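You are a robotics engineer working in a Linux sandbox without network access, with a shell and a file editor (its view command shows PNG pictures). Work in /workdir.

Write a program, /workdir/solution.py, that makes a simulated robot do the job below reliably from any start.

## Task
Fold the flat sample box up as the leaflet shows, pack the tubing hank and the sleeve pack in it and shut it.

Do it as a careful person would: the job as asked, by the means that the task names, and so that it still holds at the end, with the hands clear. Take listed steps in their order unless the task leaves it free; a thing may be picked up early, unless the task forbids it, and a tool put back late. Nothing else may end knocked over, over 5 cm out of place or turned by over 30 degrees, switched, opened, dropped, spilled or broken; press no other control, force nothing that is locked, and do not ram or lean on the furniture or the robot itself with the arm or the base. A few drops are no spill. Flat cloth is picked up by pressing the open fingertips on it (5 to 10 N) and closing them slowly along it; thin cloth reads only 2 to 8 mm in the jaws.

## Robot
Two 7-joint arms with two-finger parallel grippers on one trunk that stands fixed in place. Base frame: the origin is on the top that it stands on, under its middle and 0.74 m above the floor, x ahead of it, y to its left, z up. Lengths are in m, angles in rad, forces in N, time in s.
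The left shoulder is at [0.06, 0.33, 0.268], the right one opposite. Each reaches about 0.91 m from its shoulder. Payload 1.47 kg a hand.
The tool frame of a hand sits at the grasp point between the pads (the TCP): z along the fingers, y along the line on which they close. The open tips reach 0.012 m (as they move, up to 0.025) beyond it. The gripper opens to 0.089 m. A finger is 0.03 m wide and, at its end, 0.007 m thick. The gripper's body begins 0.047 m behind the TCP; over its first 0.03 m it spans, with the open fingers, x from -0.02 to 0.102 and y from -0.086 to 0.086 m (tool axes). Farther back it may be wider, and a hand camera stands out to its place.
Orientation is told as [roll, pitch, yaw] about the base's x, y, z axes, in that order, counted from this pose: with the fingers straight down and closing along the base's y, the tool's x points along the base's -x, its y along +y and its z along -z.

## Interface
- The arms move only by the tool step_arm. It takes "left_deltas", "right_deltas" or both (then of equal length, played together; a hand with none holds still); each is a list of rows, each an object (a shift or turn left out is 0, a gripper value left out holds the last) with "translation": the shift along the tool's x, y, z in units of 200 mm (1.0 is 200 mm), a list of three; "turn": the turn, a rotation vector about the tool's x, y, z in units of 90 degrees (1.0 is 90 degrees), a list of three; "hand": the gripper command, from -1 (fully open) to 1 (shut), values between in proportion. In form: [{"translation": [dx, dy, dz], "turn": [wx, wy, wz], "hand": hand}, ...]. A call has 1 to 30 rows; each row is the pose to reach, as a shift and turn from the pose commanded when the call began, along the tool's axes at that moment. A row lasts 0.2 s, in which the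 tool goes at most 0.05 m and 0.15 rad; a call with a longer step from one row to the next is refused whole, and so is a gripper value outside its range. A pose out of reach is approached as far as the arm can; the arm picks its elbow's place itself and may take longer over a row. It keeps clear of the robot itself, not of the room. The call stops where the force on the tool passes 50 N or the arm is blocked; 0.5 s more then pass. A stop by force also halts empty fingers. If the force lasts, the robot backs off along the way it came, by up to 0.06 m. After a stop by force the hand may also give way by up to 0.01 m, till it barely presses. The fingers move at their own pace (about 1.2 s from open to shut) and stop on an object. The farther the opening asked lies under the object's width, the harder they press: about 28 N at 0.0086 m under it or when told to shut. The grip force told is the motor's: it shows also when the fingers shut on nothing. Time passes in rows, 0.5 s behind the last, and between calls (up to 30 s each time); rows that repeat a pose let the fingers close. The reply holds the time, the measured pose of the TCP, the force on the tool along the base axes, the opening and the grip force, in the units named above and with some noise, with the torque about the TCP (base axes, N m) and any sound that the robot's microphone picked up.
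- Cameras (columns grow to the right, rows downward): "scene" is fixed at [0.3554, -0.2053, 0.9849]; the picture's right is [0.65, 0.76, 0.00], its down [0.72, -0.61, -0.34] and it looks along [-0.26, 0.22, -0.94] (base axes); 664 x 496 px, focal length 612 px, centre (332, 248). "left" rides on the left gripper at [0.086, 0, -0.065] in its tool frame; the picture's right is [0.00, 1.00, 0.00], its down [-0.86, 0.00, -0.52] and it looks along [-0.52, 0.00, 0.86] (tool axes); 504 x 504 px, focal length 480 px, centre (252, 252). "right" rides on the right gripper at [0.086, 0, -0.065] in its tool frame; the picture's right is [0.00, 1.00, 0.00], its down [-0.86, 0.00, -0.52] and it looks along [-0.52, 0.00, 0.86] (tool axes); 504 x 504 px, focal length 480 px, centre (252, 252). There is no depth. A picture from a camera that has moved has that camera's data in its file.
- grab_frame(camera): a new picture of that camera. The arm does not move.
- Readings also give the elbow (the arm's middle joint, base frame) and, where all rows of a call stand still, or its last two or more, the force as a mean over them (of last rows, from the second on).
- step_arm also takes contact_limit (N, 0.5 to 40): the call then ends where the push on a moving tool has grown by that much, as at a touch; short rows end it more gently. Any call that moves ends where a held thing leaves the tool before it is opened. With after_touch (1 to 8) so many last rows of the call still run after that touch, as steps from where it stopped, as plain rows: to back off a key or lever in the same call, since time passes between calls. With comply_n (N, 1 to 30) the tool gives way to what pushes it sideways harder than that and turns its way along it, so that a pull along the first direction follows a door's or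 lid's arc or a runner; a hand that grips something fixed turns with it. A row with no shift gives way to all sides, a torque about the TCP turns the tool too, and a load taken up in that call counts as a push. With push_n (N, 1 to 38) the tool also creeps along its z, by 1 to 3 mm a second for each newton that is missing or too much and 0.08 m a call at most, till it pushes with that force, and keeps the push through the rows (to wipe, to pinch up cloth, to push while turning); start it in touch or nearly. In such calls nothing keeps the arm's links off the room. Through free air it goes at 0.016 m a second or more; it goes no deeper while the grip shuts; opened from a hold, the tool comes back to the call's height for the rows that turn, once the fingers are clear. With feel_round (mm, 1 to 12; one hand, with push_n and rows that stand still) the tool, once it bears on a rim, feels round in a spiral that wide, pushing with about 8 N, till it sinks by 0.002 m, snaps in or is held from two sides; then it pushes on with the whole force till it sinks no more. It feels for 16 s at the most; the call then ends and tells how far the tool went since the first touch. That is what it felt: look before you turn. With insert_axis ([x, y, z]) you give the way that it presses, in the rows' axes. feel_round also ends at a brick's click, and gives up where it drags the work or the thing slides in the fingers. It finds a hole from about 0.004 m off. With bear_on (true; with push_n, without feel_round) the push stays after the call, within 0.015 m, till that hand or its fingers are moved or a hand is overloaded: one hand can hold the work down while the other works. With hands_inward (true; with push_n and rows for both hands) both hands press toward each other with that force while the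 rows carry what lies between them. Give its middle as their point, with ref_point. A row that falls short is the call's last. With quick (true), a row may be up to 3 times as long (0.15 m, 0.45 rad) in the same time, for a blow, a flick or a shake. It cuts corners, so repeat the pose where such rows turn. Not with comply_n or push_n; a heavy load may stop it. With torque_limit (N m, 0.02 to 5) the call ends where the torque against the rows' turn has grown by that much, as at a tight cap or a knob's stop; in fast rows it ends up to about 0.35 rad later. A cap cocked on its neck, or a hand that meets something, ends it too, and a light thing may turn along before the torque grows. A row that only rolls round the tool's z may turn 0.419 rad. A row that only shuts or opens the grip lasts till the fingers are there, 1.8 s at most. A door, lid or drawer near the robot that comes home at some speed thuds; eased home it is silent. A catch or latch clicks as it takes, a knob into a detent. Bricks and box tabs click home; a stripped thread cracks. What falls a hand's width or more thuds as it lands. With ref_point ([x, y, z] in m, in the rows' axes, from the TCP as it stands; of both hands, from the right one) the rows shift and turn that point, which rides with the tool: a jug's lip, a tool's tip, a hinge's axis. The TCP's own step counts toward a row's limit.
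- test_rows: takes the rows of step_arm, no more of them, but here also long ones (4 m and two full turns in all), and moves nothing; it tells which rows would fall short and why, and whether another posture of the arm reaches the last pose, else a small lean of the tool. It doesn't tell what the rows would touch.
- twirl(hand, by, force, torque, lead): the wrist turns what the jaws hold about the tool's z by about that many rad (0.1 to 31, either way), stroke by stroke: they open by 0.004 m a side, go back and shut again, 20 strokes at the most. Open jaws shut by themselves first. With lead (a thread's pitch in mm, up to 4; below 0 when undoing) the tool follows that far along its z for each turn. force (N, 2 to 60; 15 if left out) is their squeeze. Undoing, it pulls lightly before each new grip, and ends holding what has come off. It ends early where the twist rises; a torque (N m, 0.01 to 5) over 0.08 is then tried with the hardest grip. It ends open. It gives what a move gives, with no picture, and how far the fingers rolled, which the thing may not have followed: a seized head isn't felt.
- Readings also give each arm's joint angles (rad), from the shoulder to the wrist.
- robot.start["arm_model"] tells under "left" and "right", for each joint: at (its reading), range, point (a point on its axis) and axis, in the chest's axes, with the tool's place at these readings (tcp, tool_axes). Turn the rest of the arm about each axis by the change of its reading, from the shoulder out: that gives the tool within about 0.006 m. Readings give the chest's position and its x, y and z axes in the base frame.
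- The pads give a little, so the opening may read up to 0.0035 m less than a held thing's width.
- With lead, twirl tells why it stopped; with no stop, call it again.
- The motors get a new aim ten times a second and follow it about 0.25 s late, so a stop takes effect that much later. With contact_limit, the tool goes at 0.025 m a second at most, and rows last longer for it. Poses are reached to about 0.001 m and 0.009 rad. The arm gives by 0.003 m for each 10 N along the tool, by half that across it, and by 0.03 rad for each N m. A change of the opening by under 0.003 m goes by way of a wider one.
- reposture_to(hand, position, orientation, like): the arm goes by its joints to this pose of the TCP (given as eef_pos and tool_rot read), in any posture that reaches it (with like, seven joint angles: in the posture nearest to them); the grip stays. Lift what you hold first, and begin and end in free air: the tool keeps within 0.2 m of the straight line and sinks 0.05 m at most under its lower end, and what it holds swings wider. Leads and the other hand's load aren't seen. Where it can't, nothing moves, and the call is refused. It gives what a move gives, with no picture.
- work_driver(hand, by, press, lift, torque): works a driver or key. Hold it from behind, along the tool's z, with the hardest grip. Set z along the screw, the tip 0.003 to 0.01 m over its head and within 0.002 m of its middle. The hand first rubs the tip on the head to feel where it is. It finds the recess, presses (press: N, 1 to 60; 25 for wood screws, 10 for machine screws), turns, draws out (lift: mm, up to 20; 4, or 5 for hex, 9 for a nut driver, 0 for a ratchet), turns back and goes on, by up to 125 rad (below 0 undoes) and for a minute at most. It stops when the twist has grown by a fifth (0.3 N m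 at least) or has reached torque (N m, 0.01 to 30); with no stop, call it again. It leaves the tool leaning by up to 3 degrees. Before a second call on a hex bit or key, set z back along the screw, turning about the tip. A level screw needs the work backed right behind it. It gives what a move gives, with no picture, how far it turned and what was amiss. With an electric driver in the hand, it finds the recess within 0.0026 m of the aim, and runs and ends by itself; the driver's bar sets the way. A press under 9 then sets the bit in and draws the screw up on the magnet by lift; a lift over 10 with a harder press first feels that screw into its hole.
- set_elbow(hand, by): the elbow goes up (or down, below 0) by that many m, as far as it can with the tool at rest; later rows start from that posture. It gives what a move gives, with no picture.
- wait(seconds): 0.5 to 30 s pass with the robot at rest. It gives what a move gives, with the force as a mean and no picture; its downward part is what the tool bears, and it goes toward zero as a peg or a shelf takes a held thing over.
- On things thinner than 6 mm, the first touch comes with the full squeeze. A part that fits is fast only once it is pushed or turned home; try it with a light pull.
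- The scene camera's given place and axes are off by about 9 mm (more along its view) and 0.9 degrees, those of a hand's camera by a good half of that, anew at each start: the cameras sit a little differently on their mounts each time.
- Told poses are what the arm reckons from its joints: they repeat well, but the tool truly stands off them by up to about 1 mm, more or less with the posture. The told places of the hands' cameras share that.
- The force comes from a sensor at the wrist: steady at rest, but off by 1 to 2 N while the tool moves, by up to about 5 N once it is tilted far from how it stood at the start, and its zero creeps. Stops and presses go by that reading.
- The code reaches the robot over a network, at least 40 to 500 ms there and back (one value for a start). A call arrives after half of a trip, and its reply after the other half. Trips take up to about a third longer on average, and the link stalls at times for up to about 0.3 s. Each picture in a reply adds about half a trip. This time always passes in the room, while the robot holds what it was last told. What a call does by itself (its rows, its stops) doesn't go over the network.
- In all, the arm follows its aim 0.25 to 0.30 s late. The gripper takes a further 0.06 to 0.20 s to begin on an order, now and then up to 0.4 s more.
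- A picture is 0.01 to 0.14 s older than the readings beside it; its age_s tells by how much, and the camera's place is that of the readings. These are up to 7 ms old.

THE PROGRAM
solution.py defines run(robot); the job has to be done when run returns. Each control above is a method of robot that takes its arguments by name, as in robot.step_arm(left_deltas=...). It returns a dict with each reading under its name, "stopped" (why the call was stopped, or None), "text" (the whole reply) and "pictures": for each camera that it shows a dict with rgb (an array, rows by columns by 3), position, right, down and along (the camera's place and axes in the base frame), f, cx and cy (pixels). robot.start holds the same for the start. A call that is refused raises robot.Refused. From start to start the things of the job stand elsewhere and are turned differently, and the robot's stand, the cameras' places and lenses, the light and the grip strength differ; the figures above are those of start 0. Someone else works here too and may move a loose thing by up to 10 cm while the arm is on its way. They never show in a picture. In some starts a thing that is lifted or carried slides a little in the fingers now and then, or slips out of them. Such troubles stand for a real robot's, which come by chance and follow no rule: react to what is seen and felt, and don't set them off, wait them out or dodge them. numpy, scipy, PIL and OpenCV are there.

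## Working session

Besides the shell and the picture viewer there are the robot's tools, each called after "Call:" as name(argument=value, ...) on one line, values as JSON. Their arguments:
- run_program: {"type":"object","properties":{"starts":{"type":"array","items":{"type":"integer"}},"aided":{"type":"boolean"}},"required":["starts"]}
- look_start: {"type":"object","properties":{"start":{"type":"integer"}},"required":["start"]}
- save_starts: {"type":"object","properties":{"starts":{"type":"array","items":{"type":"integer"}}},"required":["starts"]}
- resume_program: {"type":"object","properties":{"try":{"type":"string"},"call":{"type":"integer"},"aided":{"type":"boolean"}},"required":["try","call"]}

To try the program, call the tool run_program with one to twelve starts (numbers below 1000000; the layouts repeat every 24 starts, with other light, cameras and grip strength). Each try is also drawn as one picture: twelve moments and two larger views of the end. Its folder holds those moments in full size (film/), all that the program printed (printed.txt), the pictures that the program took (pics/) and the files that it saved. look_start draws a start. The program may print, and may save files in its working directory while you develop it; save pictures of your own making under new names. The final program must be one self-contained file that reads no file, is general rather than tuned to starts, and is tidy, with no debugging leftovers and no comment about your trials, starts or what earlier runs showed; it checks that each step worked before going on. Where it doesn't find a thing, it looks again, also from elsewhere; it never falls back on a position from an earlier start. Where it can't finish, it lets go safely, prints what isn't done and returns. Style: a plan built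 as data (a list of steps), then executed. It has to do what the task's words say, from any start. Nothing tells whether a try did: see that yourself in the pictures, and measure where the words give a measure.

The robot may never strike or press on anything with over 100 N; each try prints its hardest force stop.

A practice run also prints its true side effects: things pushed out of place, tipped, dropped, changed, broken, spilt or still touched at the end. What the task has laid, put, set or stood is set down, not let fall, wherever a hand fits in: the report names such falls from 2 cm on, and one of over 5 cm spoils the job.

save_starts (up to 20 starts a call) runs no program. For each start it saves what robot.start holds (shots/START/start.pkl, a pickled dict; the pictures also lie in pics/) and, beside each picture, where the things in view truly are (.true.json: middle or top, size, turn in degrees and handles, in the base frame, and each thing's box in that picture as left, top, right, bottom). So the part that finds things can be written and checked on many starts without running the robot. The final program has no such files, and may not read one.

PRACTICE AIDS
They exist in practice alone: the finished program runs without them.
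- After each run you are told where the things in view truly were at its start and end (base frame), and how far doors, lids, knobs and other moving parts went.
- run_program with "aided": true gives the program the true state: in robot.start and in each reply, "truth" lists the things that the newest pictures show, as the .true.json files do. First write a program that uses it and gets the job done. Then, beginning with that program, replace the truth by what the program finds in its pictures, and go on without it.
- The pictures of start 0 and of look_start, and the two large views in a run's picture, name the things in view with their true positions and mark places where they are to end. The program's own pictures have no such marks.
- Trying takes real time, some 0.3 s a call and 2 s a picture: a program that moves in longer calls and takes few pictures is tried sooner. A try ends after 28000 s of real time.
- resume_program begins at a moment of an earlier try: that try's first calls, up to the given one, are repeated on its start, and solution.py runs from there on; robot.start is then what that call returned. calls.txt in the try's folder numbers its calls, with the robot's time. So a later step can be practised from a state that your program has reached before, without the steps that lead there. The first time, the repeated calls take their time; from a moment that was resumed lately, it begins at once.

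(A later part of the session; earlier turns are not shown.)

```bash
cd /workdir && bash dev/sum.sh 077; cat dev/core.py
```

```text
077_start10 |su |puasslpa#22 |mobo#46 (-6,5,-1) |mobo#62 (-5,4,-1) |forisi#78 RBE-35RFE-35RS87 |folesi#103 LBE-33LFE-33LS87 |foea#129 RBE89RFE89(2,1,-0) |foea#148 LBE90LFE90 |mobo#167 |rafrwawa#182 FW39IW45WT12(-0,2,0) |roin#213 #231 NOTE roll_in the inner wall did not go down FW52IW79(-1,-4,1) |roin#237 #248 NOTE roll_in the tabs did not click home (1,2,0) |roin#254 #265 NOTE roll_in the tabs did not click home |roin#271 #282 NOTE roll_in the tabs did not click home #288 NOTE STOPPED roll the inner wall in four attempts did not do it | refused 0 END ['627s'] nk; pack the sleeve pack; shut the lid.
077_start17 |su |puasslpa#22 |mobo#45 (-8,4,-7) |mobo#61 (-6,-0,-3) |mobo#78 (-18,-3,-11) |mobo#95 (-6,3,-8) |mobo#113 (-3,-0,-5) |mobo#128 (-1,1,-2) |forisi#144 RBE-32RFE-32RS86 |folesi#171 LBE-33LFE-33LS86 |foea#197 RBE90RFE90 |foea#216 LBE90LFE90 |mobo#235 |rafrwawa#250 FW40IW3WT50 |roin#281 FW89IW95LS89RS89WT84(-2,-1,-1) |mobo#309 |folewi#324 LW93 |fofl#351 FLAP65(-1,-2,-0) |foriwi#377 RW93 |lili#404 BW21 |rabawa#423 BW37 |patuha#439 |paslpa#464 #473 NOTE pack the fingers did not get the sleeve pack |paslpa#479 #484 NOTE pack the sleeve pack is no longer where it was seen |paslpa#490 #495 NOTE pack the sleeve pack is no longer where it was seen |paslpa#501 #506 NOTE pack the sleeve pack is no longer where it was seen #512 NOTE STOPPED pack the sleeve pack four attempts did not do it | refused 0 END ['985s'] ne: pack the sleeve pack; shut the lid.
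077_start20 |su |puasslpa#22 |mobo#45 (-9,-4,-3) |mobo#61 (-2,-0,-1) |forisi#77 RBE-34RFE-34RS86 |folesi#103 LBE-30LFE-30LS85 |foea#129 RBE89RFE90(2,-1,-0) |foea#148 LBE90LFE90 |mobo#167 |rafrwawa#182 FW40IW4WT49 |roin#212 FW89IW96LS88WT83 |mobo#238 |folewi#253 LW93 |fofl#279 FLAP66RS89 |foriwi#305 RW92 |lili#332 BW20LID3 |rabawa#350 BW36 |patuha#367 |paslpa#392 |shli#417 #433 out of reach, approached as far as the arm can: row 6 (row 6: the arm would meet the other arm; short by 0.007 m #433 NOTE STOPPED shut the lid a move fell short: out of reach | refused 0 END ['874s'] : out of reach. Not done: shut the lid.
/077_start3 |su |puasslpa#22 |mobo#45 (-7,6,0) |mobo#60 (-2,2,0) |forisi#76 RBE-33RFE-33RS87 |folesi#102 LBE-33LFE-33LS87 |foea#127 RBE89RFE90 |foea#146 LBE90LFE90 |mobo#165 |rafrwawa#180 FW40WT52 |roin#210 FW89IW95WT84 |mobo#240 |folewi#255 LW95 |fofl#282 FLAP67RS90 |foriwi#307 RW94 |lili#334 BW20 |rabawa#352 BW37 |patuha#368 #373 NOTE pack the tubing hank is no longer where it was seen |patuha#379 #384 NOTE pack the tubing hank is no longer where it was seen |patuha#390 #395 NOTE pack the tubing hank is no longer where it was seen |patuha#401 |paslpa#426 #435 NOTE pack the fingers did not get the sleeve pack |paslpa#441 |shli#466 #481 out of reach, approached as far as the arm can: row 6 (row 6: the arm would meet the other arm; short by 0.008 m #481 NOTE STOPPED shut the lid a move fell short: out of reach | refused 0 END ['1045s'] : out of reach. Not done: shut the lid.
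/077_start5 |su |puasslpa#22 #31 NOTE put_aside the fingers did not get the sleeve pack |puasslpa#37 |mobo#60 (-2,10,1) |mobo#76 (-1,3,0) |forisi#92 RBE-33RFE-33RS87 |folesi#117 LBE-33LFE-33LS87 |foea#143 RBE90RFE90 |foea#162 LBE90LFE90 |mobo#181 |rafrwawa#196 FW41IW4WT50 |roin#227 FW89IW95WT84 |mobo#255 |folewi#270 LW95 |fofl#298 FLAP66RS91 |foriwi#323 RW93 |lili#350 BW21 |rabawa#368 BW37 |patuha#385 #390 NOTE pack the tubing hank is no longer where it was seen |patuha#396 #401 NOTE pack the tubing hank is no longer where it was seen |patuha#407 #412 NOTE pack the tubing hank is no longer where it was seen |patuha#418 #423 NOTE pack the tubing hank is no longer where it was seen #429 NOTE STOPPED pack the tubing hank four attempts did not do it | refused 0 END ['941s'] nk; pack the sleeve pack; shut the lid.
/077_start7 |su |puasslpa#22 |mobo#45 (-6,12,-3) |mobo#60 (-1,3,-1) |forisi#76 RBE-34RFE-34RS87 |folesi#103 LBE-32LFE-32LS86 |foea#129 RBE89RFE89(2,1,-0) |foea#148 LBE89LFE90 |mobo#167 (0,2,0) |rafrwawa#182 FW40IW46WT12(-0,2,-0) |roin#212 #233 NOTE roll_in the tabs did not click home FW51IW76WT26 |roin#239 #249 NOTE roll_in the tabs did not click home |roin#255 #265 NOTE roll_in the tabs did not click home |roin#271 #282 NOTE roll_in the tabs did not click home #288 NOTE STOPPED roll the inner wall in four attempts did not do it | refused 0 END ['578s'] nk; pack the sleeve pack; shut the lid.
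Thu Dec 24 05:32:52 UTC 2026
import itertools
import math
import re
from dataclasses import dataclass, field, replace

import cv2
import numpy as np
from scipy.spatial import cKDTree
from scipy.spatial.transform import Rotation

# ---------------------------------------------------------------- geometry (mm, degrees)

DOWN = np.diag([-1.0, 1.0, -1.0])   # tool axes with the fingers straight down
TIP = 24.5                          # the shut fingertips, beyond the TCP
WRIST = 271                         # the wrist, behind them
SHOULDER = {'left': np.array([60.0, 330, 268]), 'right': np.array([60.0, -330, 268])}
FULL_GAP = 88.7
UP = np.array([0.0, 0.0, 1.0])
HANDS = ('left', 'right')
OTHER = {'left': 'right', 'right': 'left'}
JOINT_GIVE = 1.3                    # mrad per newton metre
TOOL_GIVE = np.diag([0.1, 0.18, 0.22])   # mm per newton


def sin(a):
    return math.sin(math.radians(a))


def cos(a):
    return math.cos(math.radians(a))


def wrap(a):
    return (a + 180) % 360 - 180


def azimuth(v):
    return math.degrees(math.atan2(v[1], v[0]))


def heading(az):
    return np.array([cos(az), sin(az), 0.0])


def turn(axis, a):
    return Rotation.from_euler(axis, a, degrees=True).as_matrix()


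def rotvec(matrix):
    return Rotation.from_matrix(matrix).as_rotvec()


def attitude(cam, lean=0, to=0):
    """Tool axes: the camera's side faces azimuth cam, then the wrist leans toward azimuth to."""
    return turn('z', to) @ turn('y', lean) @ turn('z', cam + 180 - to) @ DOWN


@dataclass(frozen=True)
class Way:
    """A waypoint of the shut fingertips; step is the travel per row, wait the rows spent there."""
    tip: np.ndarray
    axes: np.ndarray
    step: float = 40
    gap: float = None
    wait: int = 0

    def shifted(self, by, **changes):
        return replace(self, tip=self.tip + by, **changes)


@dataclass(frozen=True)
class Frame:
    """A place on the table."""
    x: float = 0
    y: float = 0
    yaw: float = 0

    @property
    def axes(self):
        return turn('z', self.yaw)

    def to_base(self, p):
        return np.asarray(p, float) @ self.axes.T + [self.x, self.y, 0]

    def to_local(self, p):
        return (np.asarray(p, float) - [self.x, self.y, 0]) @ self.axes

    def moved(self, x=0, y=0, yaw=0):
        return Frame(*self.to_base([x, y, 0])[:2], self.yaw + yaw)

    def way(self, tip, axes, **options):
        return Way(self.to_base(tip), self.axes @ axes, **options)

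    def toward(self, goal, share):
        return Frame(self.x + share * (goal.x - self.x), self.y + share * (goal.y - self.y),
                     self.yaw + share * wrap(goal.yaw - self.yaw))

    def near(self, other, mm, degrees=180):
        return math.hypot(self.x - other.x, self.y - other.y) <= mm and abs(wrap(self.yaw - other.yaw)) <= degrees


class Failed(Exception):
    """A step did not work."""


# ---------------------------------------------------------------- where the hands can go

COLUMNS = [(0, 0, 47, 0, 90), (0, 0, 22, 0, 900), (42, 0, 32, 85, 120), (-50, 0, 36, 85, 135),   # x, y, radius, foot, top
           (60, 330, 64, 0, 560), (60, -330, 64, 0, 560)]


def shortening(gap):
    """How far the open fingertips stay behind the shut ones."""
    return 54.3 - math.sqrt(55 ** 2 - (gap / 2 - 9) ** 2)


def hand_balls(way, gap):
    """The middles and radii of balls that enclose the hand."""
    balls = np.array([(x, s * y, z, r) for s in (1, -1) for x, y, z, r in (
        *[(x, gap / 2 + 4, z, 9) for x in (-8, 8) for z in (-8, -24)],
        (0, gap / 2 + 8, -44, 17), (0, 33 + 0.38 * gap, -78, 22), (0, 20, -135, 40))]
        + [(84, 0, -104, 27), (-42, 0, -122, 26), (0, 0, -200, 46), (0, 0, -WRIST, 50)])
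    return way.tip + balls[:, :3] @ way.axes.T, balls[:, 3]


def apart(one, other):
    """The room between two hands in these poses."""
    (places, radii), (others, other_radii) = hand_balls(one, 0), hand_balls(other, 0)
    return (np.linalg.norm(places[:, None] - others, axis=2) - radii[:, None] - other_radii).min()


def leeway(hand, way, gap=0):
    """Roughly how many mm a pose lies inside what the arm can do and clear of the robot's own parts and the table."""
    wrist = way.tip - WRIST * way.axes[:, 2]
    reach = wrist - SHOULDER[hand]
    forearm = reach - 297 * UP
    places, radii = hand_balls(way, gap)
    arm = np.linspace(SHOULDER[hand], wrist, 12)
    slack = [np.linalg.norm(reach) - 203, 640 - np.linalg.norm(reach), np.hypot(arm[:, 0], arm[:, 1]).min() - 105,
             2 * (160 - abs(wrap(azimuth(reach) - azimuth(way.axes[:, 0])))),
             4 * (math.degrees(math.acos(forearm @ way.axes[:, 2] / np.linalg.norm(forearm))) - 14),
             3 * (places[:, 2] - radii - 4)[radii > 20].min()]
    for x, y, radius, foot, top in COLUMNS:
        aside = np.hypot(places[:, 0] - x, places[:, 1] - y) - radius
        beyond = np.maximum(np.maximum(foot - places[:, 2], places[:, 2] - top), 0)
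        slack.append((np.hypot(np.maximum(aside, 0), beyond) - radii).min())
    return min(slack)


def round_shoulder(hand, start, end, count=6):
    """Waypoints on an arc round the shoulder, along which the tool only turns about the vertical."""
    a, b = (start.tip - SHOULDER[hand]), (end.tip - SHOULDER[hand])
    sweep = wrap(azimuth(b) - azimuth(a))
    spin = sweep + wrap(azimuth(end.axes[:, 0]) - azimuth(b)) - wrap(azimuth(start.axes[:, 0]) - azimuth(a))
    return [Way(SHOULDER[hand] + heading(azimuth(a) + t * sweep) * ((1 - t) * np.hypot(*a[:2]) + t * np.hypot(*b[:2]))
                + UP * ((1 - t) * a[2] + t * b[2]), turn('z', t * spin) @ start.axes, step=25)
            for t in np.linspace(0, 1, count + 1)]


# ---------------------------------------------------------------- the arms

class Arms:
    """Plays waypoints on the robot and keeps track of what it was last told."""

    def __init__(self, robot):
        self.robot = robot
        self.reply = robot.start
        self.models = robot.start.get('arm_model') or MODELS
        self.aim = {hand: self.measured(hand) for hand in HANDS}
        self.zero = {hand: np.zeros(3) for hand in HANDS}
        self.order = dict.fromkeys(HANDS)
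        self.sounds = ''

    def measured(self, hand):
        axes = Rotation.from_euler('xyz', self.reply[hand + '_tool_rot']).as_matrix() @ DOWN
        return Way(1000 * np.array(self.reply[hand + '_eef_pos']) + TIP * axes[:, 2], axes)

    def force(self, hand):
        return np.array(self.reply.get(hand + '_mean force', self.reply[hand + '_force'])) - self.zero[hand]

    def tare(self, hand):
        self.zero[hand] = self.zero[hand] + self.force(hand)

    def gap(self, hand):
        return 1000 * self.reply[hand + '_finger_gap']

    def holds(self, hand):
        """Whether something keeps the fingers from closing as far as they were told to."""
        return self.order[hand] is not None and self.gap(hand) > self.order[hand] + 1.2

    @staticmethod
    def between(start, ways):
        """One waypoint per row."""
        out = []
        for way in ways:
            spin = rotvec(start.axes.T @ way.axes)
            count = max(1, math.ceil(np.linalg.norm(way.tip - start.tip) / way.step),
                        math.ceil(np.linalg.norm(spin) / 0.14))
            for k in range(1, count + 1):
                axes = start.axes @ Rotation.from_rotvec(spin * k / count).as_matrix()
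                out.append(Way(start.tip + (way.tip - start.tip) * k / count, axes, gap=way.gap))
            out += [out[-1]] * way.wait
            start = way
        return out

    def rows(self, hand, ways):
        start, out = self.aim[hand], []
        for way in ways:
            shift = way.tip - TIP * way.axes[:, 2] - start.tip + TIP * start.axes[:, 2]
            out.append({'translation': (start.axes.T @ shift / 200).tolist(),
                        'turn': (rotvec(start.axes.T @ way.axes) / (math.pi / 2)).tolist()})
            if way.gap not in (None, self.order[hand]):   # the same order again would open the fingers for a moment
                self.order[hand] = way.gap
                out[-1]['hand'] = float(np.clip(1 - 2 * way.gap / FULL_GAP, -1, 1))
        return out

    def go(self, paths, holding=False, **options):
        """Plays {hand: waypoints}. Returns False where a contact_limit ended the move."""
        paths = {hand: self.between(self.aim[hand], ways) for hand, ways in paths.items()}
        count = max(map(len, paths.values()))
        paths = {hand: ways + ways[-1:] * (count - len(ways)) for hand, ways in paths.items()}
        done = 0
        while done < count:
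            part = {hand: ways[done:done + 30] for hand, ways in paths.items()}
            self.reply = self.robot.step_arm(
                **{hand + '_deltas': self.rows(hand, ways) for hand, ways in part.items()}, **options)
            self.sounds += self.reply['text']
            self.aim.update({hand: ways[-1] for hand, ways in part.items()})
            DBG(self, paths)  # DEV
            stopped = self.reply['stopped'] or ('out of reach' in self.reply['text'] and 'out of reach')
            if stopped:
                meant, self.aim = self.aim, {hand: self.measured(hand) for hand in HANDS}
                for hand in paths:
                    if abs(self.gap(hand) - (self.order[hand] or 0)) > 6:
                        self.order[hand] = None
                if 'left the tool' in stopped and not holding:
                    # A finger that slides off the card counts as losing a hold: take the move up again.
                    row = int(re.search(r'row (\d+)', stopped).group(1))
                    for hand in set(HANDS) - set(paths):
                        self.go({hand: [replace(meant[hand], gap=None, step=4, wait=1)]})
                    return self.go({hand: ways[done + row - 1:] for hand, ways in paths.items()}, **options)
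                if 'contact_limit' in options and self.reply['stopped']:
                    return False
                raise Failed('a move fell short: ' + stopped)
            done += 30
        return True

    def swing(self, hand, way):
        """Goes there by the joints, through free air, and ends with the elbow up and the wrist unflipped."""
        side = 1 if hand == 'right' else -1
        reach = way.tip - WRIST * way.axes[:, 2] - SHOULDER[hand]
        facing, camera = azimuth(reach), azimuth(way.axes[:, 0])
        like = [side * facing / 3, -15, side * facing * 2 / 3, 150, 0, 40, side * wrap(facing - camera)]
        self.reply = self.robot.reposture_to(
            hand=hand, position=((way.tip - TIP * way.axes[:, 2]) / 1000).tolist(), like=np.radians(like).tolist(),
            orientation=Rotation.from_matrix(way.axes @ DOWN.T).as_euler('xyz').tolist())
        self.aim[hand] = self.measured(hand)
        DBG(self, [hand], q=True)  # DEV

    def give(self, hand):
        """The matrix by which the fingertips yield to a force, in the arm's present posture."""
        model, tool = self.models[hand], self.aim[hand].axes
        tip = self.measured(hand).tip / 1000 - self.reply['chest position']
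        axes, shift, levers = np.eye(3), np.zeros(3), []
        for point, axis, by in zip(model['point'], model['axis'], np.subtract(self.reply[hand + '_joint angles'], model['at'])):
            levers.append(np.cross(axes @ axis, tip - axes @ point - shift))
            bend = Rotation.from_rotvec(np.multiply(axis, by)).as_matrix()
            axes, shift = axes @ bend, shift + axes @ (point - bend @ point)
        return JOINT_GIVE * np.transpose(levers) @ levers + tool @ TOOL_GIVE @ tool.T

    def press(self, wanted):
        """Shifts the hands, which are in touch or nearly, till each feels its force: {hand: force}."""
        for attempt in range(9):
            paths = {}
            for hand, force in wanted.items():
                miss = self.force(hand) - force
                if np.linalg.norm(miss) > (1.8 + 0.08 * np.linalg.norm(force)) * (1 + attempt // 5):
                    by = self.give(hand) @ miss
                    by *= min(0.9 if attempt < 3 else 0.6, 9 / np.linalg.norm(by))
                    paths[hand] = [self.aim[hand].shifted(by, step=1.5, gap=None, wait=2)]
            if not paths:
                return
            self.go(paths)
        raise Failed('the fingers found nothing firm to bear on')
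```

```bash
cd /workdir && cat dev/eyes.py dev/dbg.py
```

```text
# ---------------------------------------------------------------- seeing

TINTS = {   # of the logarithms of red, green and blue as against the table's: about 1 on that kind of thing
    'card': lambda red, green, blue: (red - blue - 0.2 * np.maximum(blue, -0.45)) / 0.33,
    HANK: lambda red, green, blue: (green - red / 2 - blue / 2) / 0.45,
    PACK: lambda red, green, blue: (0.2 * red - 1.4 * green + 1.2 * blue) / 0.7}
CELL, PLAN_CORNER, PLAN_SIZE = 3, np.array([-240, -576]), (288, 384)   # the table from above: mm a cell, origin, cells


def paint(size, polygons):
    mask = np.zeros(size[::-1], np.uint8)
    for corners in polygons:
        cv2.fillConvexPoly(mask, cv2.convexHull(np.int32(np.clip(corners, -9999, 9999) * 8)), 1, shift=3)
    return mask


def sample(image, pixels):
    pixels = np.float32(pixels).reshape(len(pixels), -1, 2)
    return cv2.remap(image, pixels, None, cv2.INTER_LINEAR)


def filled(kind, cells):
    """Closes the gaps that glare, print, ties and a hole leave in a thing."""
    return cells if kind == 'card' else cv2.morphologyEx(cells, cv2.MORPH_CLOSE, cv2.getStructuringElement(cv2.MORPH_ELLIPSE, (19, 19)))


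def border(mask):
    return cv2.dilate(np.uint8(mask), np.ones((5, 5))) - mask


def ring(x, y, radius, foot, top):
    return prism([(x + radius * cos(a), y + radius * sin(a)) for a in range(0, 360, 30)], foot, top)


class View:
    """A picture from a hand's camera. The mount tells how that sits off its told place, in mm and mrad."""

    def __init__(self, hand, picture, mount, balls):
        self.hand, self.mount = hand, mount
        self.told = 1000 * np.array(picture['position']), np.array([picture[key] for key in ('right', 'down', 'along')]).T
        self.focal, self.centre = picture['f'], np.array([picture['cx'], picture['cy']]) - 0.5
        self.logs = np.log(cv2.GaussianBlur(np.float32(picture['rgb']), (0, 0), 0.7) + 8)
        self.size = self.logs.shape[1::-1]
        self.table = None
        hidden = paint(self.size, [self.project(ring(x, y, radius + 4, foot, min(top, self.told[0][2] - 60)))
                                   for x, y, radius, foot, top in COLUMNS])
        for place, radius in zip(*balls):
            depth = (place - self.told[0]) @ self.told[1][:, 2]
            if depth > radius + 20:
                cv2.circle(hidden, self.project(place).astype(int).tolist(), int(self.focal * (radius + 2) / depth), 1, -1)
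        self.free = np.float32(1 - hidden)

    def camera(self, mount=None):
        (eye, axes), mount = self.told, self.mount if mount is None else mount
        return eye + axes @ mount[:3], axes @ cv2.Rodrigues(mount[3:] / 1000)[0]

    def project(self, points, mount=None):
        eye, axes = self.camera(mount)
        local = (points - eye) @ axes
        return self.focal * local[..., :2] / np.maximum(local[..., 2:], 5) + self.centre

    def colours(self, region):
        return self.logs[paint(self.size, [self.project(region)]) * self.free > 0]

    def tint(self, kind):
        return np.float32(TINTS[kind](*cv2.split(self.logs - self.table)))

    def from_above(self, kind):
        """For each cell of the table: 1 where the camera sees that kind of thing before it, -1 where not, 0 where it can't tell."""
        cells = np.dstack(np.meshgrid(*map(np.arange, PLAN_SIZE))) * CELL + PLAN_CORNER
        tint = self.tint(kind)
        vote = np.clip(4 * tint - 2, -1, 1) * self.free * (kind != 'card' or tint < 3)
        return filled(kind, sample(np.float32(vote), self.project(np.dstack([cells, 0 * cells[..., 0]]))))

    def shadow(self, kind, solids):
        """The cells of the table that these solids cover from the camera."""
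        eye = self.camera()[0]
        cast = [eye[:2] + (corners - eye)[:, :2] * eye[2] / np.maximum(eye[2] - corners[:, 2:], 20) for corners in solids]
        return filled(kind, paint(PLAN_SIZE, [(corners - PLAN_CORNER) / CELL for corners in cast]))

    def silhouette(self, solids):
        """Points along the solids' outline, as weights of their corners, and the outward directions there."""
        corners = self.project(np.concatenate(solids))
        weights, normals, first = [], [], 0
        for solid in solids:
            hull = first + cv2.convexHull(np.float32(corners[first:first + len(solid)]), returnPoints=False)[:, 0]
            first += len(solid)
            for a, b in zip(hull, np.roll(hull, -1)):
                along = corners[b] - corners[a]
                count = min(round(np.hypot(*along) / 6), 60)
                for k in range(count):
                    weights.append(np.zeros(len(corners)))
                    weights[-1][[a, b]] = count - k - 0.5, k + 0.5
                    normals.append(along[::-1] * (1, -1) / np.hypot(*along))
        weights = np.reshape(weights, (-1, len(corners)))
        weights, normals = weights / weights.sum(1, keepdims=True), np.reshape(normals, (-1, 2))
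        if not len(weights):
            return weights, normals
        across = self.project(weights @ np.concatenate(solids))[:, None] + normals[:, None] * np.array([-5, 2.5, 5, 8])[:, None]
        covered = np.float32(paint(self.size, [self.project(solid) for solid in solids]))
        outer = (sample(covered, across[:, 1:]).max(1) < 0.5) & (sample(self.free, across).min(1) > 0.99)
        return weights[outer], normals[outer]

    def edges(self, kind, pixels, normals, reach):
        """How far along each normal that kind of thing's colour ends, or nan."""
        steps = np.arange(-reach - 3, reach + 3.1, 0.5)
        across = pixels[:, None] + normals[:, None] * steps[:, None]
        tint = np.clip(sample(self.tint(kind), across), -0.5, 2)
        free = sample(self.free, across) > 0.99
        is_edge = (tint[:, :-12] > 0.55) & (tint[:, 12:] < np.maximum(0.7, tint[:, :-12] - 0.8)) & free[:, :-12] & free[:, 12:]
        fall = (tint[:, 4:-8] - tint[:, 8:-4]) * is_edge
        best = (fall / (1 + (steps[6:-6] / reach) ** 2)).argmax(1)
        return np.where(fall[np.arange(len(fall)), best] > 0.25, steps[6 + best], np.nan)


def solids_at(kind, place, angles):
    parts = [on_panel(name, angles, corners) for name, corners in PANEL_SOLIDS] if kind == 'card' else kind.solids
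    return [place.to_base(corners) for corners in parts]


def search(views, kind, guess, angles, turns, reach=500):
    """The place at which the model covers most of its colour and least else."""
    spectra = [np.fft.rfft2(view.from_above(kind)) for view in views]
    shifts = [CELL * np.fft.fftfreq(count, 1 / count) for count in PLAN_SIZE]
    xs, ys = np.meshgrid(guess.x + shifts[0], guess.y + shifts[1])
    away = np.hypot(xs - guess.x, ys - guess.y)
    cost = away / 30 + 1e6 * ((away > reach) | (np.abs(xs - 200) > 270) | (np.abs(ys) > 450))
    best = []
    for yaw in turns:
        solids = solids_at(kind, guess.moved(yaw=yaw), angles)
        shapes = [np.float32(shadow) - border(shadow) for shadow in (view.shadow(kind, solids) for view in views)]
        scores = np.fft.irfft2(sum(spectrum * np.fft.rfft2(shape).conj() for shape, spectrum in zip(shapes, spectra))) - cost
        cell = scores.argmax()
        best.append((scores.flat[cell] - abs(yaw) / 30, xs.flat[cell], ys.flat[cell], wrap(guess.yaw + yaw)))
    return Frame(*max(best)[1:])


def refine(views, kind, place, angles, creases=(), mounts=None, reaches=(14, 8, 5, 3, 3)):
    """Fits the place, these creases and these mounts to the outlines. Also tells what share of the outlines then fits."""
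    hands = list(mounts or ())
    prior = np.array([place.x, place.y, place.yaw, 0, *[angles[name] for name in creases], *np.zeros(6 * len(hands))], float)
    doubt = np.array([30, 30, 10, 0.5, *[6] * len(creases), *[3, 3, 3, 6, 6, 6] * len(hands)])
    values = prior.copy()

    def solids(values):
        return solids_at(kind, Frame(*values[:3]), {**angles, **dict(zip(creases, values[4:]))})

    def pixels(values, marks):
        corners, mounted = np.concatenate(solids(values)), dict(zip(hands, values[4 + len(creases):].reshape(-1, 6)))
        return [view.project(weights @ corners, mounted.get(view.hand)) + values[3] * normals for view, weights, normals in marks]

    share = 0
    for reach in reaches:
        marks = [mark for view in views if len((mark := (view, *view.silhouette(solids(values))))[1])]
        if sum(len(mark[1]) for mark in marks) < 12:
            break
        now = pixels(values, marks)
        miss = np.concatenate([view.edges(kind, at, normals, reach) for (view, _, normals), at in zip(marks, now)])
        normals, now, share = np.concatenate([mark[2] for mark in marks]), np.concatenate(now), np.mean(np.abs(miss) <= 2)
        slopes = np.transpose([((np.concatenate(pixels(values + step, marks)) - now) * normals).sum(1) * 10
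                               for step in np.eye(len(values)) / 10])[~np.isnan(miss)]
        miss, change = miss[~np.isnan(miss)], np.zeros(len(values))
        for scale in np.geomspace(reach, max(1, reach / 4), 5):
            weighted = slopes.T / 4 / (1 + ((miss - slopes @ change) / scale) ** 2) ** 2
            change = np.linalg.solve(weighted @ slopes + np.diag(doubt ** -2), weighted @ miss + (prior - values) / doubt ** 2)
        values += change
        for hand, mount in zip(hands, values[4 + len(creases):].reshape(-1, 6)):
            mounts[hand][:] = mount
        refine.last = values, miss - slopes @ change  # DEV
    return Frame(*values[:3]), {**angles, **dict(zip(creases, values[4:]))}, share


def bend_to_fit(views, place, angles):
    """Tries other angles for each crease in turn and keeps those that explain the pictures clearly better. Also gives the score."""
    votes = [view.from_above('card') for view in views]

    def score(tried):
        solids = solids_at('card', place, tried)
        return (sum((vote * view.shadow('card', solids)).sum() for view, vote in zip(views, votes))
                - sum(30 + abs(tried[name] - angle) / 2 for name, angle in angles.items() if tried[name] != angle))

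    best = angles
    for _ in range(2):
        before = best
        for name in angles:
            best = max([best, *[{**best, name: angle} for angle in (angles[name], *range(-40 * ('ear' in name), 101, 10))]], key=score)
        if best == before:
            break
    return score(best), best


class Eyes:
    """Finds the box and the things by fitting their outlines to the pictures of the hands' cameras."""

    def __init__(self, robot, arms):
        self.robot, self.arms = robot, arms
        self.mounts = {hand: np.zeros(6) for hand in HANDS}
        self.table = {}

    def view(self, hand):
        picture = self.robot.grab_frame(camera=hand)['pictures'][hand]
        balls = [hand_balls(self.arms.measured(each), self.arms.gap(each)) for each in HANDS]
        view = View(hand, picture, self.mounts[hand], [np.concatenate(part) for part in zip(*balls)])
        if hand not in self.table:   # a camera's first picture is of the mostly bare table before its shoulder
            side = np.sign(SHOULDER[hand][1])
            self.table[hand] = np.median(view.colours(prism(list(itertools.product((130, 295), (side * 170, side * 390))), 0, 0)), 0)
        view.table = self.table[hand]
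        return view

    def calibrate(self, views):
        """The flat blank's place, or None. Views from all round it also tell how the cameras sit on the hands."""
        for mount in self.mounts.values():
            mount[:] = 0
        place = search(views, 'card', Frame(200, 0, 0), {}, range(-180, 180, 5))
        place, _, share = refine(views, 'card', place, {}, mounts=self.mounts, reaches=(20, 14, 8, 5, 3, 3, 3))
        log('NOTE calib', round(share, 2), self.mounts)  # DEV
        return place if share > 0.7 else None

    def follow(self, views, box, angles, expect):
        """The box's place and angles, or None. It was last seen as box and angles tell, and should since have changed by expect."""
        fits = []
        for guess in [{**angles, **expect}] + [angles] * bool(expect):
            place, _, share = refine(views, 'card', box, guess)
            if share < 0.8:
                place = refine(views, 'card', search(views, 'card', box, guess, range(-60, 61, 4)), guess)[0]
            score, bent = bend_to_fit(views, place, guess)
            fits.append((score - 40 * len(fits), *refine(views, 'card', place, bent, list(bent), reaches=(8, 5, 3, 3))))
            if fits[-1][3] > 0.93 and bent == guess:
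                break
        _, place, angles, share = max(fits, key=lambda fit: fit[0])
        self.share = share  # DEV
        return (place, angles) if share > 0.6 else None

    def confirms(self, view, box, angles):
        """Whether the box's outline, as far as it is in the picture, is where it should be."""
        place, _, share = refine([view], 'card', box, angles)
        self.wrong = round(share, 2), round(math.hypot(place.x - box.x, place.y - box.y), 1), round(place.yaw - box.yaw, 1)  # DEV
        return len(view.silhouette(solids_at('card', box, angles))[1]) < 25 or (share > 0.35 and place.near(box, 7, 3))

    def find(self, views, thing, last=None):
        """The thing's place, or None unless a picture shows its colour over most of its shape and hardly any around it."""
        def shows(view):
            vote, inside = view.from_above(thing), view.shadow(thing, solids_at(thing, place, {})) > 0
            around = border(border(inside) | inside) > 0
            self.stats.append((round(vote[inside].mean(), 2), round((vote[around] > 0).mean(), 2)))  # DEV
            return vote[inside].mean() > 0.5 and (vote[around] > 0).mean() < 0.1

        place = Frame(last.x, last.y, 0) if last else Frame(200, 0, 0)
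        self.stats = []  # DEV
        for reach in (140 if last else 500, 40):
            place = search(views, thing, place, {}, range(0, 180, 10) if thing.alike == 180 else [0], reach)
        views = [view for view in views if shows(view)]
        return refine(views, thing, place, {})[0] if views else None

    def top_line(self, hand, thing):
        """For each column of the hand's picture, the row in which a held thing begins."""
        coloured = cv2.erode(np.uint8(self.view(hand).tint(thing) > 0.5), np.ones((5, 5)))[150:]
        return np.where(coloured.any(0), coloured.argmax(0), 999)

    def shift_of(self, hand, thing, line):
        """By how many pixels a held thing has moved since it showed that top line."""
        shifts = np.abs(self.top_line(hand, thing) - line)[line < 999]
        log('NOTE hold', len(shifts), len(shifts) and np.percentile(shifts, (10, 50, 90)), round(self.arms.gap(hand), 1))  # DEV
        return np.median(shifts) if len(shifts) else 0


# ---- DEV
import pickle, traceback
np.set_printoptions(precision=1, suppress=True)
LOG = open('log.txt', 'w')
def log(*a):
    print(*a, file=LOG, flush=True)
    if a[0] == 'ACT': keep()
SHORT = {'right side': 'RS', 'left side': 'LS', 'right front ear': 'RFE', 'left front ear': 'LFE', 'right back ear': 'RBE', 'left back ear': 'LBE',
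         'front wall': 'FW', 'wall top': 'WT', 'inner wall': 'IW', 'back wall': 'BW', 'lid': 'LID', 'flap': 'FLAP', 'right wing': 'RW', 'left wing': 'LW'}
STATE = open('state.txt', 'w'); VIEWS = open('views.txt', 'w')
class D: n = 0; job = None; first = 0; step = 0; box = None; tilt = 0; angles = {}; things = {}; pics = 0
def DBG(arms, hands, q=False):
    f = D.job.box or Frame(); r = arms.reply
    s = f"#{D.n} {r['time']:.0f}s"
    for h in hands:
        m = arms.measured(h)
        s += f" | {h[0]} {f.to_local(m.tip)} e{(m.tip - arms.aim[h].tip) @ f.axes} F{arms.force(h) @ f.axes} g{arms.gap(h):.1f}"
        if abs(r[h + "_joint angles"][0]) > 2.4 or r[h + "_joint angles"][5] < 0: s += ' q' + str(np.round(np.degrees(r[h + '_joint angles'])).astype(int))
    extra = [l[:230] for l in r['text'].split('\n') if not l.startswith(('left_', 'right_', 'chest', 'time', 'stops so', 'left joints', 'right joints'))]
    log(s.replace('  ', ' ').replace('  ', ' ').replace('[ ', '['), *extra)
def tup(f): return f and (float(f.x), float(f.y), float(f.yaw))
def keep():
    j = D.job
    print(repr((D.n, D.step, tup(j.box), {k: float(v) for k, v in j.angles.items()}, {t.name: tup(f) for t, f in j.things.items()}, [t.name for t in j.packed],
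                {h: (np.array(v).tolist(), np.array(j.eyes.table.get(h, 0)).tolist()) for h, v in getattr(j.eyes, 'mounts', {}).items()})), file=STATE, flush=True)
def note_truth(truth):
    for t in truth:
        n = t['name'].replace('flat sample box ', '').replace('lid flap', 'flap').replace('lid wing', 'wing')
        if n in SHORT: D.angles[n] = t['now']
        if n == 'flat sample box': D.box = Frame(1000 * t['centre'][0], 1000 * t['centre'][1], t['yaw']); D.tilt = t['tilt']
        if n in ('tubing hank', 'sleeve pack'): D.things[n] = (*[round(1000 * v) for v in t['centre']], t['yaw'], t['tilt'])
def true_state(box):
    if D.box is None: return ''
    return ' '.join(f'{SHORT[k]}={v:.0f}' for k, v in sorted(D.angles.items()) if abs(v) > 1) + f' box={box.to_local([D.box.x, D.box.y, 0])[:2]} {wrap(D.box.yaw - box.yaw):.1f} t{D.tilt}'
def shoot(robot, arms, hand): return robot.grab_frame(camera=hand)
class Counting:
    def __init__(self, robot): self._r = robot; self.start = robot.start; self.Refused = robot.Refused
    def __getattr__(self, name):
        def call(**k):
            D.n += 1; r = getattr(self._r, name)(**k)
            if name == 'grab_frame':
                note_truth(r.get('truth', [])); a = D.job.arms; j = D.job; D.pics += 1
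                print(repr(dict(n=D.n, pic=D.pics, hand=k['camera'], step=D.step, by=[f.name for f in traceback.extract_stack()][-6:-1], box=tup(D.box), tilt=D.tilt, angles=D.angles, things=D.things,
                                belief=(tup(j.box), {k: round(float(v), 1) for k, v in j.angles.items()}),
                                hands={h: (a.measured(h).tip.round(2).tolist(), a.measured(h).axes.round(5).tolist(), round(a.gap(h), 1)) for h in HANDS})), file=VIEWS, flush=True)
            return r
        return call
_run, _Job = run, Job
if hasattr(Eyes, 'top_line'):
    _follow, _find, _confirms = Eyes.follow, Eyes.find, Eyes.confirms
    def follow(self, views, box, angles, expect):
        r = _follow(self, views, box, angles, expect)
        if not r: log(f'#{D.n} NOTE not seen', round(self.share, 2)); return r
        est = ' '.join(f'{SHORT[k]}={v:.0f}' for k, v in sorted(r[1].items()) if abs(v) > 5)
        if D.box: log(f'#{D.n} SEE', true_state(box)); log('   EST', est.lower(), f'err {r[0].to_local([D.box.x, D.box.y, 0])[:2]} {wrap(D.box.yaw - r[0].yaw):.1f} share {self.share:.2f}')
        else: log(f'#{D.n} SEE', est, f'box={box.to_local([r[0].x, r[0].y, 0])[:2]} {wrap(r[0].yaw - box.yaw):.1f} t0'); log(f'   EST share {self.share:.2f}')
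        return r
    def find(self, views, thing, last=None):
        r = _find(self, views, thing, last)
        if traceback.extract_stack()[-2].name != 'note_things' or (r and (not last or not r.near(last, 8))): log('   FIND', thing.name, r and np.array(tup(r)), D.things.get(thing.name), self.stats if not r else '')
        return r
    def confirms(self, *a):
        r = _confirms(self, *a)
        if not r or self.wrong[0] < 0.6: log('   CONFIRM', r, *self.wrong)
        return r
    Eyes.follow, Eyes.find, Eyes.confirms = follow, find, confirms
RESUME = None
def run(robot):
    global Job
    note_truth(robot.start.get('truth', []))
    robot = Counting(robot)
    if RESUME:
        D.n, D.first, box, angles, things, packed, mounts = RESUME; robot.start = robot.wait(seconds=0.5); by = {t.name: t for t in THINGS}
        job = _Job(robot); job.box = Frame(*box); job.angles = angles; job.things = {by[k]: Frame(*v) for k, v in things.items()}; job.packed = {by[k] for k in packed}
        if mounts: job.eyes.mounts = {h: np.array(v[0]) for h, v in mounts.items()}; job.eyes.table = {h: np.float32(v[1]) for h, v in mounts.items()}
        init = _Job.__init__; _Job.__init__ = lambda self, r: (self.__dict__.update(job.__dict__), setattr(D, 'job', self), None)[-1]
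    try: _run(robot)
    except Exception as e: log('NOTE CRASH', repr(e)[:100], [(f.name, f.lineno) for f in traceback.extract_tb(e.__traceback__)][1:][-4:])
MODELS = {'left': {'point': [[0.06, 0.33, 0.0], [0.06, 0.33, 0.0], [0.0168, 0.3661, 0.2876], [0.0567, 0.3335, 0.2977], [0.3275, 0.1122, 0.2663], [0.3275, 0.1122, 0.2663], [0.3863, 0.064, 0.1693]], 'axis': [[0.0, 0.0, -1.0], [0.6409, 0.7676, 0.0], [0.1476, -0.1232, -0.9814], [0.6327, 0.7744, -0.0021], [-0.7366, 0.6027, 0.307], [0.6331, 0.774, -0.0004], [-0.0002, 0.0007, 1.0]], 'at': [0.69569, -0.19338, -0.01082, 2.07624, -0.00175, 1.25821, -2.45585]}, 'right': {'point': [[0.06, -0.33, 0.0], [0.06, -0.33, 0.0], [0.0391, -0.2806, 0.2881], [0.0887, -0.2966, 0.2944], [0.4092, -0.4172, 0.2166], [0.4092, -0.4172, 0.2166], [0.4795, -0.4465, 0.1196]], 'axis': [[0.0, 0.0, 1.0], [0.9209, 0.3897, 0.0], [-0.0713, 0.1684, 0.9831], [0.3194, 0.9376, -0.1375], [0.8338, -0.347, -0.4293], [0.384, 0.9233, -0.0006], [0.0009, -0.001, -1.0]], 'at': [-1.17042, -0.18396, 0.8505, 2.14117, 0.15219, 1.12574, 2.74924]}}
```

```bash
cd /workdir && for s in 10 7 3; do echo == $s; awk '/^ACT raise_front_wall/{f=1} /^ACT roll_in/{f=0} f' runs/077_start$s/log.txt | cut -c1-170 | sed -n '6,32p'; done
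```

```text
== 10
#188 390s | l [4.5 26.6 14.7] e[-0.5 0.6 -0.5] F[-0.1 -0.1 0.3] g0.0 q[151 -41 -92 171 46 -33 98]
#189 392s | l [4.6 26.4 10.4] e[-0.4 0.4 2.2] F[0.6 2.8 10.1] g0.0 q[153 -42 -94 171 45 -34 98]
#190 394s | l [4.6 26.3 10.1] e[-1.6 -0.5 8.2] F[0.7 6.9 32.3] g0.0 q[153 -43 -95 171 44 -35 98]
#191 397s | r [0.1 -170.4 3.2] e[0.1 -0.3 0.7] F[0. 0.1 0. ] g0.0
#192 398s | r [0.4 -167. -0.3] e[0.4 -0.8 0.7] F[-0. 0.1 0. ] g0.0
#193 400s | r [0.5 -167. -0.5] e[0.5 -0.8 3.5] F[-3.5 0.2 8.5] g0.0
#194 402s | r [0.7 -161.6 -0.3] e[0.7 -0.4 0.7] F[-0.7 -1.1 0.3] g0.0
#195 405s | r [0.5 -161. -0.5] e[2.1 -5.7 2.5] F[-0.3 -12.6 3.3] g0.0
#196 406s | r [0.3 -160.8 -0.5] e[2.1 -6.8 2.6] F[0.9 -14.7 2.4] g0.0
#197 410s | r [-0.1 -142. 34.5] e[1.7 -4.1 4. ] F[-2.9 -10.7 9.4] g0.0
#198 412s | r [0.6 -170.3 5.3] e[0.6 -0.1 0.3] F[-0.1 -0.2 0.2] g0.0
#199 417s | r [0.3 -106.8 34.5] e[0.3 -1.7 1. ] F[0.4 -4.4 1.1] g0.0
#200 419s | r [0.7 -163.2 71. ] e[0.7 -0.1 1. ] F[0. -0. 0.] g0.0
#201 421s | r [0.2 -153.9 3. ] e[0.2 -0.6 0.5] F[-0.1 -0. 0.1] g0.0
#202 424s | r [0.3 -125.3 -0.4] e[0.3 -0.9 0.6] F[-0.6 -3. 1.9] g0.0
#203 426s | r [0.3 -125.3 -0.5] e[0.3 -0.9 3.5] F[-2.5 -3.9 8.8] g0.0
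#204 428s | r [0.1 -124.8 -0.2] e[0.1 -5.4 0.8] F[-0.5 -12.6 2.2] g0.0
#205 429s | r [0.1 -124.7 -0.2] e[0.6 -6.6 1.3] F[0.2 -14.4 2.5] g0.0
#206 434s | r [0.1 -106. 32.4] e[0.6 -3.1 2.3] F[-1.3 -8.9 6.3] g0.0
#207 437s | r [-0.6 -140.6 60.3] e[-0.6 0. 0.3] F[-0.4 0.2 0. ] g0.0
#208 440s | l [4.2 27.3 140. ] e[-0.1 0.9 0. ] F[-0.1 0.3 0.2] g0.0 | r [-1.1 -140.5 140.2] e[-0.5 0.1 0.2] F[0. -0.1 0.1] g0.0
#209 442s | l [106.3 84.7 265.4] e[0. 0. 0.] F[-0.4 -0.2 -0.8] g0.0
#210 444s | r [-47.9 -116.3 266.1] e[0. 0. 0.] F[-0.1 -0.2 0.3] g0.0
#211 446s | l [106.2 84.6 265.1] e[-0.1 -0.1 -0.3] F[-0.3 -0.1 -0.9] g88.4 | r [-47.8 -116.1 265.9] e[0.1 0.2 -0.2] F[-0. -0.1 -0. ] g88.8
#213 SEE FW=39 IW=45 LBE=90 LFE=90 LS=87 RBE=89 RFE=89 RS=88 WT=12 box=[-0.2  1.7] 0.4 t0
   EST fw=36 lbe=91 lfe=92 ls=88 rbe=90 rfe=90 rs=91 wt=53 err [0.3 1.7] 0.7 share 0.98
== 7
#188 351s | l [4.7 25.9 15.3] e[-0.3 -0.1 0.1] F[-0.2 -0.1 -0.1] g0.0 q[152 -40 -92 171 44 -34 101]
#189 352s | l [4.7 25.7 10.8] e[-0.3 -0.3 2.6] F[0.7 1.5 7. ] g0.0 q[154 -41 -95 171 43 -35 101]
#190 354s | l [4.6 25.7 10.4] e[-1.8 -0.8 9.2] F[1. 6.8 31.6] g0.0 q[154 -42 -96 171 42 -36 101]
#191 356s | r [-1.1 -170.5 2.2] e[-1.1 -0.3 -0.3] F[0.6 0.8 -1.1] g0.0
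#192 358s | r [-0.2 -166.3 -0.1] e[-0.2 -0.1 0.9] F[-0.5 -2.3 2.2] g0.0
#193 360s | r [-0.2 -166.3 -0.1] e[-0.2 -0.2 3.9] F[-4.7 -1.1 11.2] g0.0
#194 362s | r [-0.2 -162.3 -0.3] e[-0.2 -1.2 0.7] F[0. -3.5 2.3] g0.0
#195 364s | r [-0.4 -161.5 -0.2] e[-0.1 -5.3 1.6] F[-1.4 -12.5 4.8] g0.0
#196 365s | r [-0.4 -161.4 -0.2] e[0.4 -6.5 1.4] F[-0.1 -14.4 3.7] g0.0
#197 369s | r [-1.2 -142.4 34.8] e[-0.3 -3.5 2.8] F[-3.2 -10.3 7.8] g0.0
#198 371s | r [-1.1 -169.9 4.9] e[-1.1 0.2 -0.1] F[-0.2 -0.1 -0.4] g0.0
#199 376s | r [-0.1 -106.6 34. ] e[-0.1 -1.5 0.5] F[0.7 -4.7 0.6] g0.0
#200 377s | r [-0.8 -163.4 70. ] e[-0.8 -0.3 0. ] F[-0.1 -0.4 -0.5] g0.0
#201 379s | r [-0.8 -153.3 2.3] e[-0.8 0. -0.2] F[0.1 -0.5 -0.2] g0.0
#202 382s | r [-0.7 -125.9 -0.2] e[-0.7 -1.5 0.8] F[-0.2 -4.1 2.9] g0.0
#203 384s | r [-0.7 -125.8 -0.2] e[-0.7 -1.4 3.8] F[-5.3 -4.8 12.7] g0.0
#204 386s | r [-0.7 -125.3 0. ] e[-0.7 -5.9 1. ] F[0.8 -13.9 2.1] g0.0
#205 390s | r [-0.3 -107.2 32.5] e[-0.3 -2.9 1.9] F[-1.6 -8.9 6.5] g0.0
#206 393s | r [-0.7 -141.1 60.4] e[-0.7 -0.5 0.4] F[-0.3 0.2 0.2] g0.0
#207 396s | l [5.3 26.6 139.5] e[1. 0.9 -0.5] F[-0.1 -0.1 0.1] g0.0 | r [-0.8 -141. 139.8] e[-0.1 0.1 -0.2] F[0.1 0.4 0. ] g0.0
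#208 398s | l [107.9 81.7 265.8] e[0. 0. 0.] F[0.2 0.7 0.7] g0.0
#209 400s | r [-47.6 -117.4 265.5] e[0. 0. 0.] F[-0.1 0.1 0.2] g0.0
#210 402s | l [107.9 81.7 265.7] e[-0. -0. -0.1] F[0.4 0.7 0.7] g88.7 | r [-47.5 -117.4 265.6] e[0.2 -0. 0.1] F[-0.1 0.2 0.4] g88.7
#212 SEE FW=40 IW=46 LBE=89 LFE=90 LS=86 RBE=89 RFE=89 RS=87 WT=12 box=[-0.2  2. ] -0.2 t0
   EST fw=35 lbe=89 lfe=92 ls=87 rbe=91 rfe=90 rs=89 wt=55 err [0.2 1.3] 0.2 share 0.97
== 3
#186 382s | l [4. 25.8 16. ] e[-1. -0.2 0.8] F[1.3 0.1 -0.2] g0.0 q[152 -41 -92 171 45 -34 100]
#187 384s | l [4.4 25.7 10.6] e[-0.6 -0.3 2.4] F[0.6 1.4 5.5] g0.0 q[154 -42 -95 171 44 -35 100]
#188 386s | l [4.4 25.7 10.2] e[-2. -1. 9.4] F[-1.5 5.9 30.4] g0.0 q[154 -43 -95 171 43 -36 100]
#189 389s | r [0.5 -170.2 2.3] e[0.5 -0.1 -0.2] F[0.2 -0.4 -0.1] g0.0
#190 391s | r [1.3 -167.  0.2] e[1.3 -0.9 1.2] F[-0.3 -1.6 2.6] g0.0
#191 393s | r [1.3 -167.  0.2] e[1.3 -0.8 4.2] F[-3.1 -1.7 10.9] g0.0
#192 395s | r [0.8 -162.7 0.4] e[0.8 -1.6 1.4] F[0. -4.5 2.3] g0.0
#193 397s | r [0.8 -162.5 0.4] e[1.1 -5.9 2.2] F[-0.7 -13.3 3.9] g0.0
#194 401s | r [0.5 -145. 35. ] e[0.8 -4.4 3.1] F[-3.2 -11.8 9.2] g0.0
#195 403s | r [0.6 -170.5 5. ] e[0.6 -0.3 0. ] F[0. -0. 0.3] g0.0
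#196 408s | r [-0. -106.3 33.4] e[-0. -1.2 -0.1] F[-0.5 -3.1 1.3] g0.0
#197 410s | r [-0.4 -163.5 69.7] e[-0.4 -0.4 -0.3] F[-0.5 0.5 0. ] g0.0
#198 412s | r [0.8 -153.2 2.2] e[0.8 0.1 -0.3] F[-0.2 0.1 -0.2] g0.0
#199 415s | r [0.7 -126.6 0.2] e[0.7 -2.3 1.2] F[-1. -4.5 6.1] g0.0
#200 417s | r [0.6 -126.6 0.2] e[0.6 -2.2 4.2] F[-2.4 -6.1 11.1] g0.0
#201 419s | r [1.1 -120.9 0.1] e[1.1 -1.5 1.1] F[-1.2 -4.5 5.7] g0.0
#202 421s | r [0.9 -120.2 0.2] e[0.9 -5.3 0.6] F[0.9 -13.2 2. ] g0.0
#203 425s | r [0.6 -102.1 31.7] e[0.6 -2.3 0.5] F[0.2 -6.7 3.7] g0.0
#204 428s | r [-0.7 -140.9 59.9] e[-0.7 -0.2 -0.1] F[-0.5 0.1 0.6] g0.0
#205 431s | l [5.1 26. 140.3] e[0.4 0.3 0.3] F[-0.3 -0.4 0.3] g0.0 | r [-0.7 -140.7 139.2] e[-0. 0.1 -0.8] F[0.1 -0.1 0.2] g0.0
#206 434s | l [108.2 81.5 266.2] e[0. 0. 0.] F[-1.2 -0.3 -0.1] g0.0
#207 435s | r [-49.5 -117.1 265.9] e[0. 0. 0.] F[-0.1 0.3 -0.1] g0.0
#208 438s | l [107.9 81.4 265.9] e[-0.3 -0.1 -0.3] F[-1.1 -0.4 -0.2] g88.7 | r [-49.4 -117.2 265.8] e[0.1 -0.1 -0.1] F[-0.3 0.2 -0.1] g88.7
#210 SEE FW=40 IW=2 LBE=89 LFE=89 LS=88 RBE=89 RFE=89 RS=87 WT=52 box=[-0.1  0.2] -0.4 t0
   EST fw=40 lbe=89 lfe=91 ls=89 rbe=90 rfe=90 rs=87 wt=53 err [0.3 0.1] -0.1 share 1.00
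```

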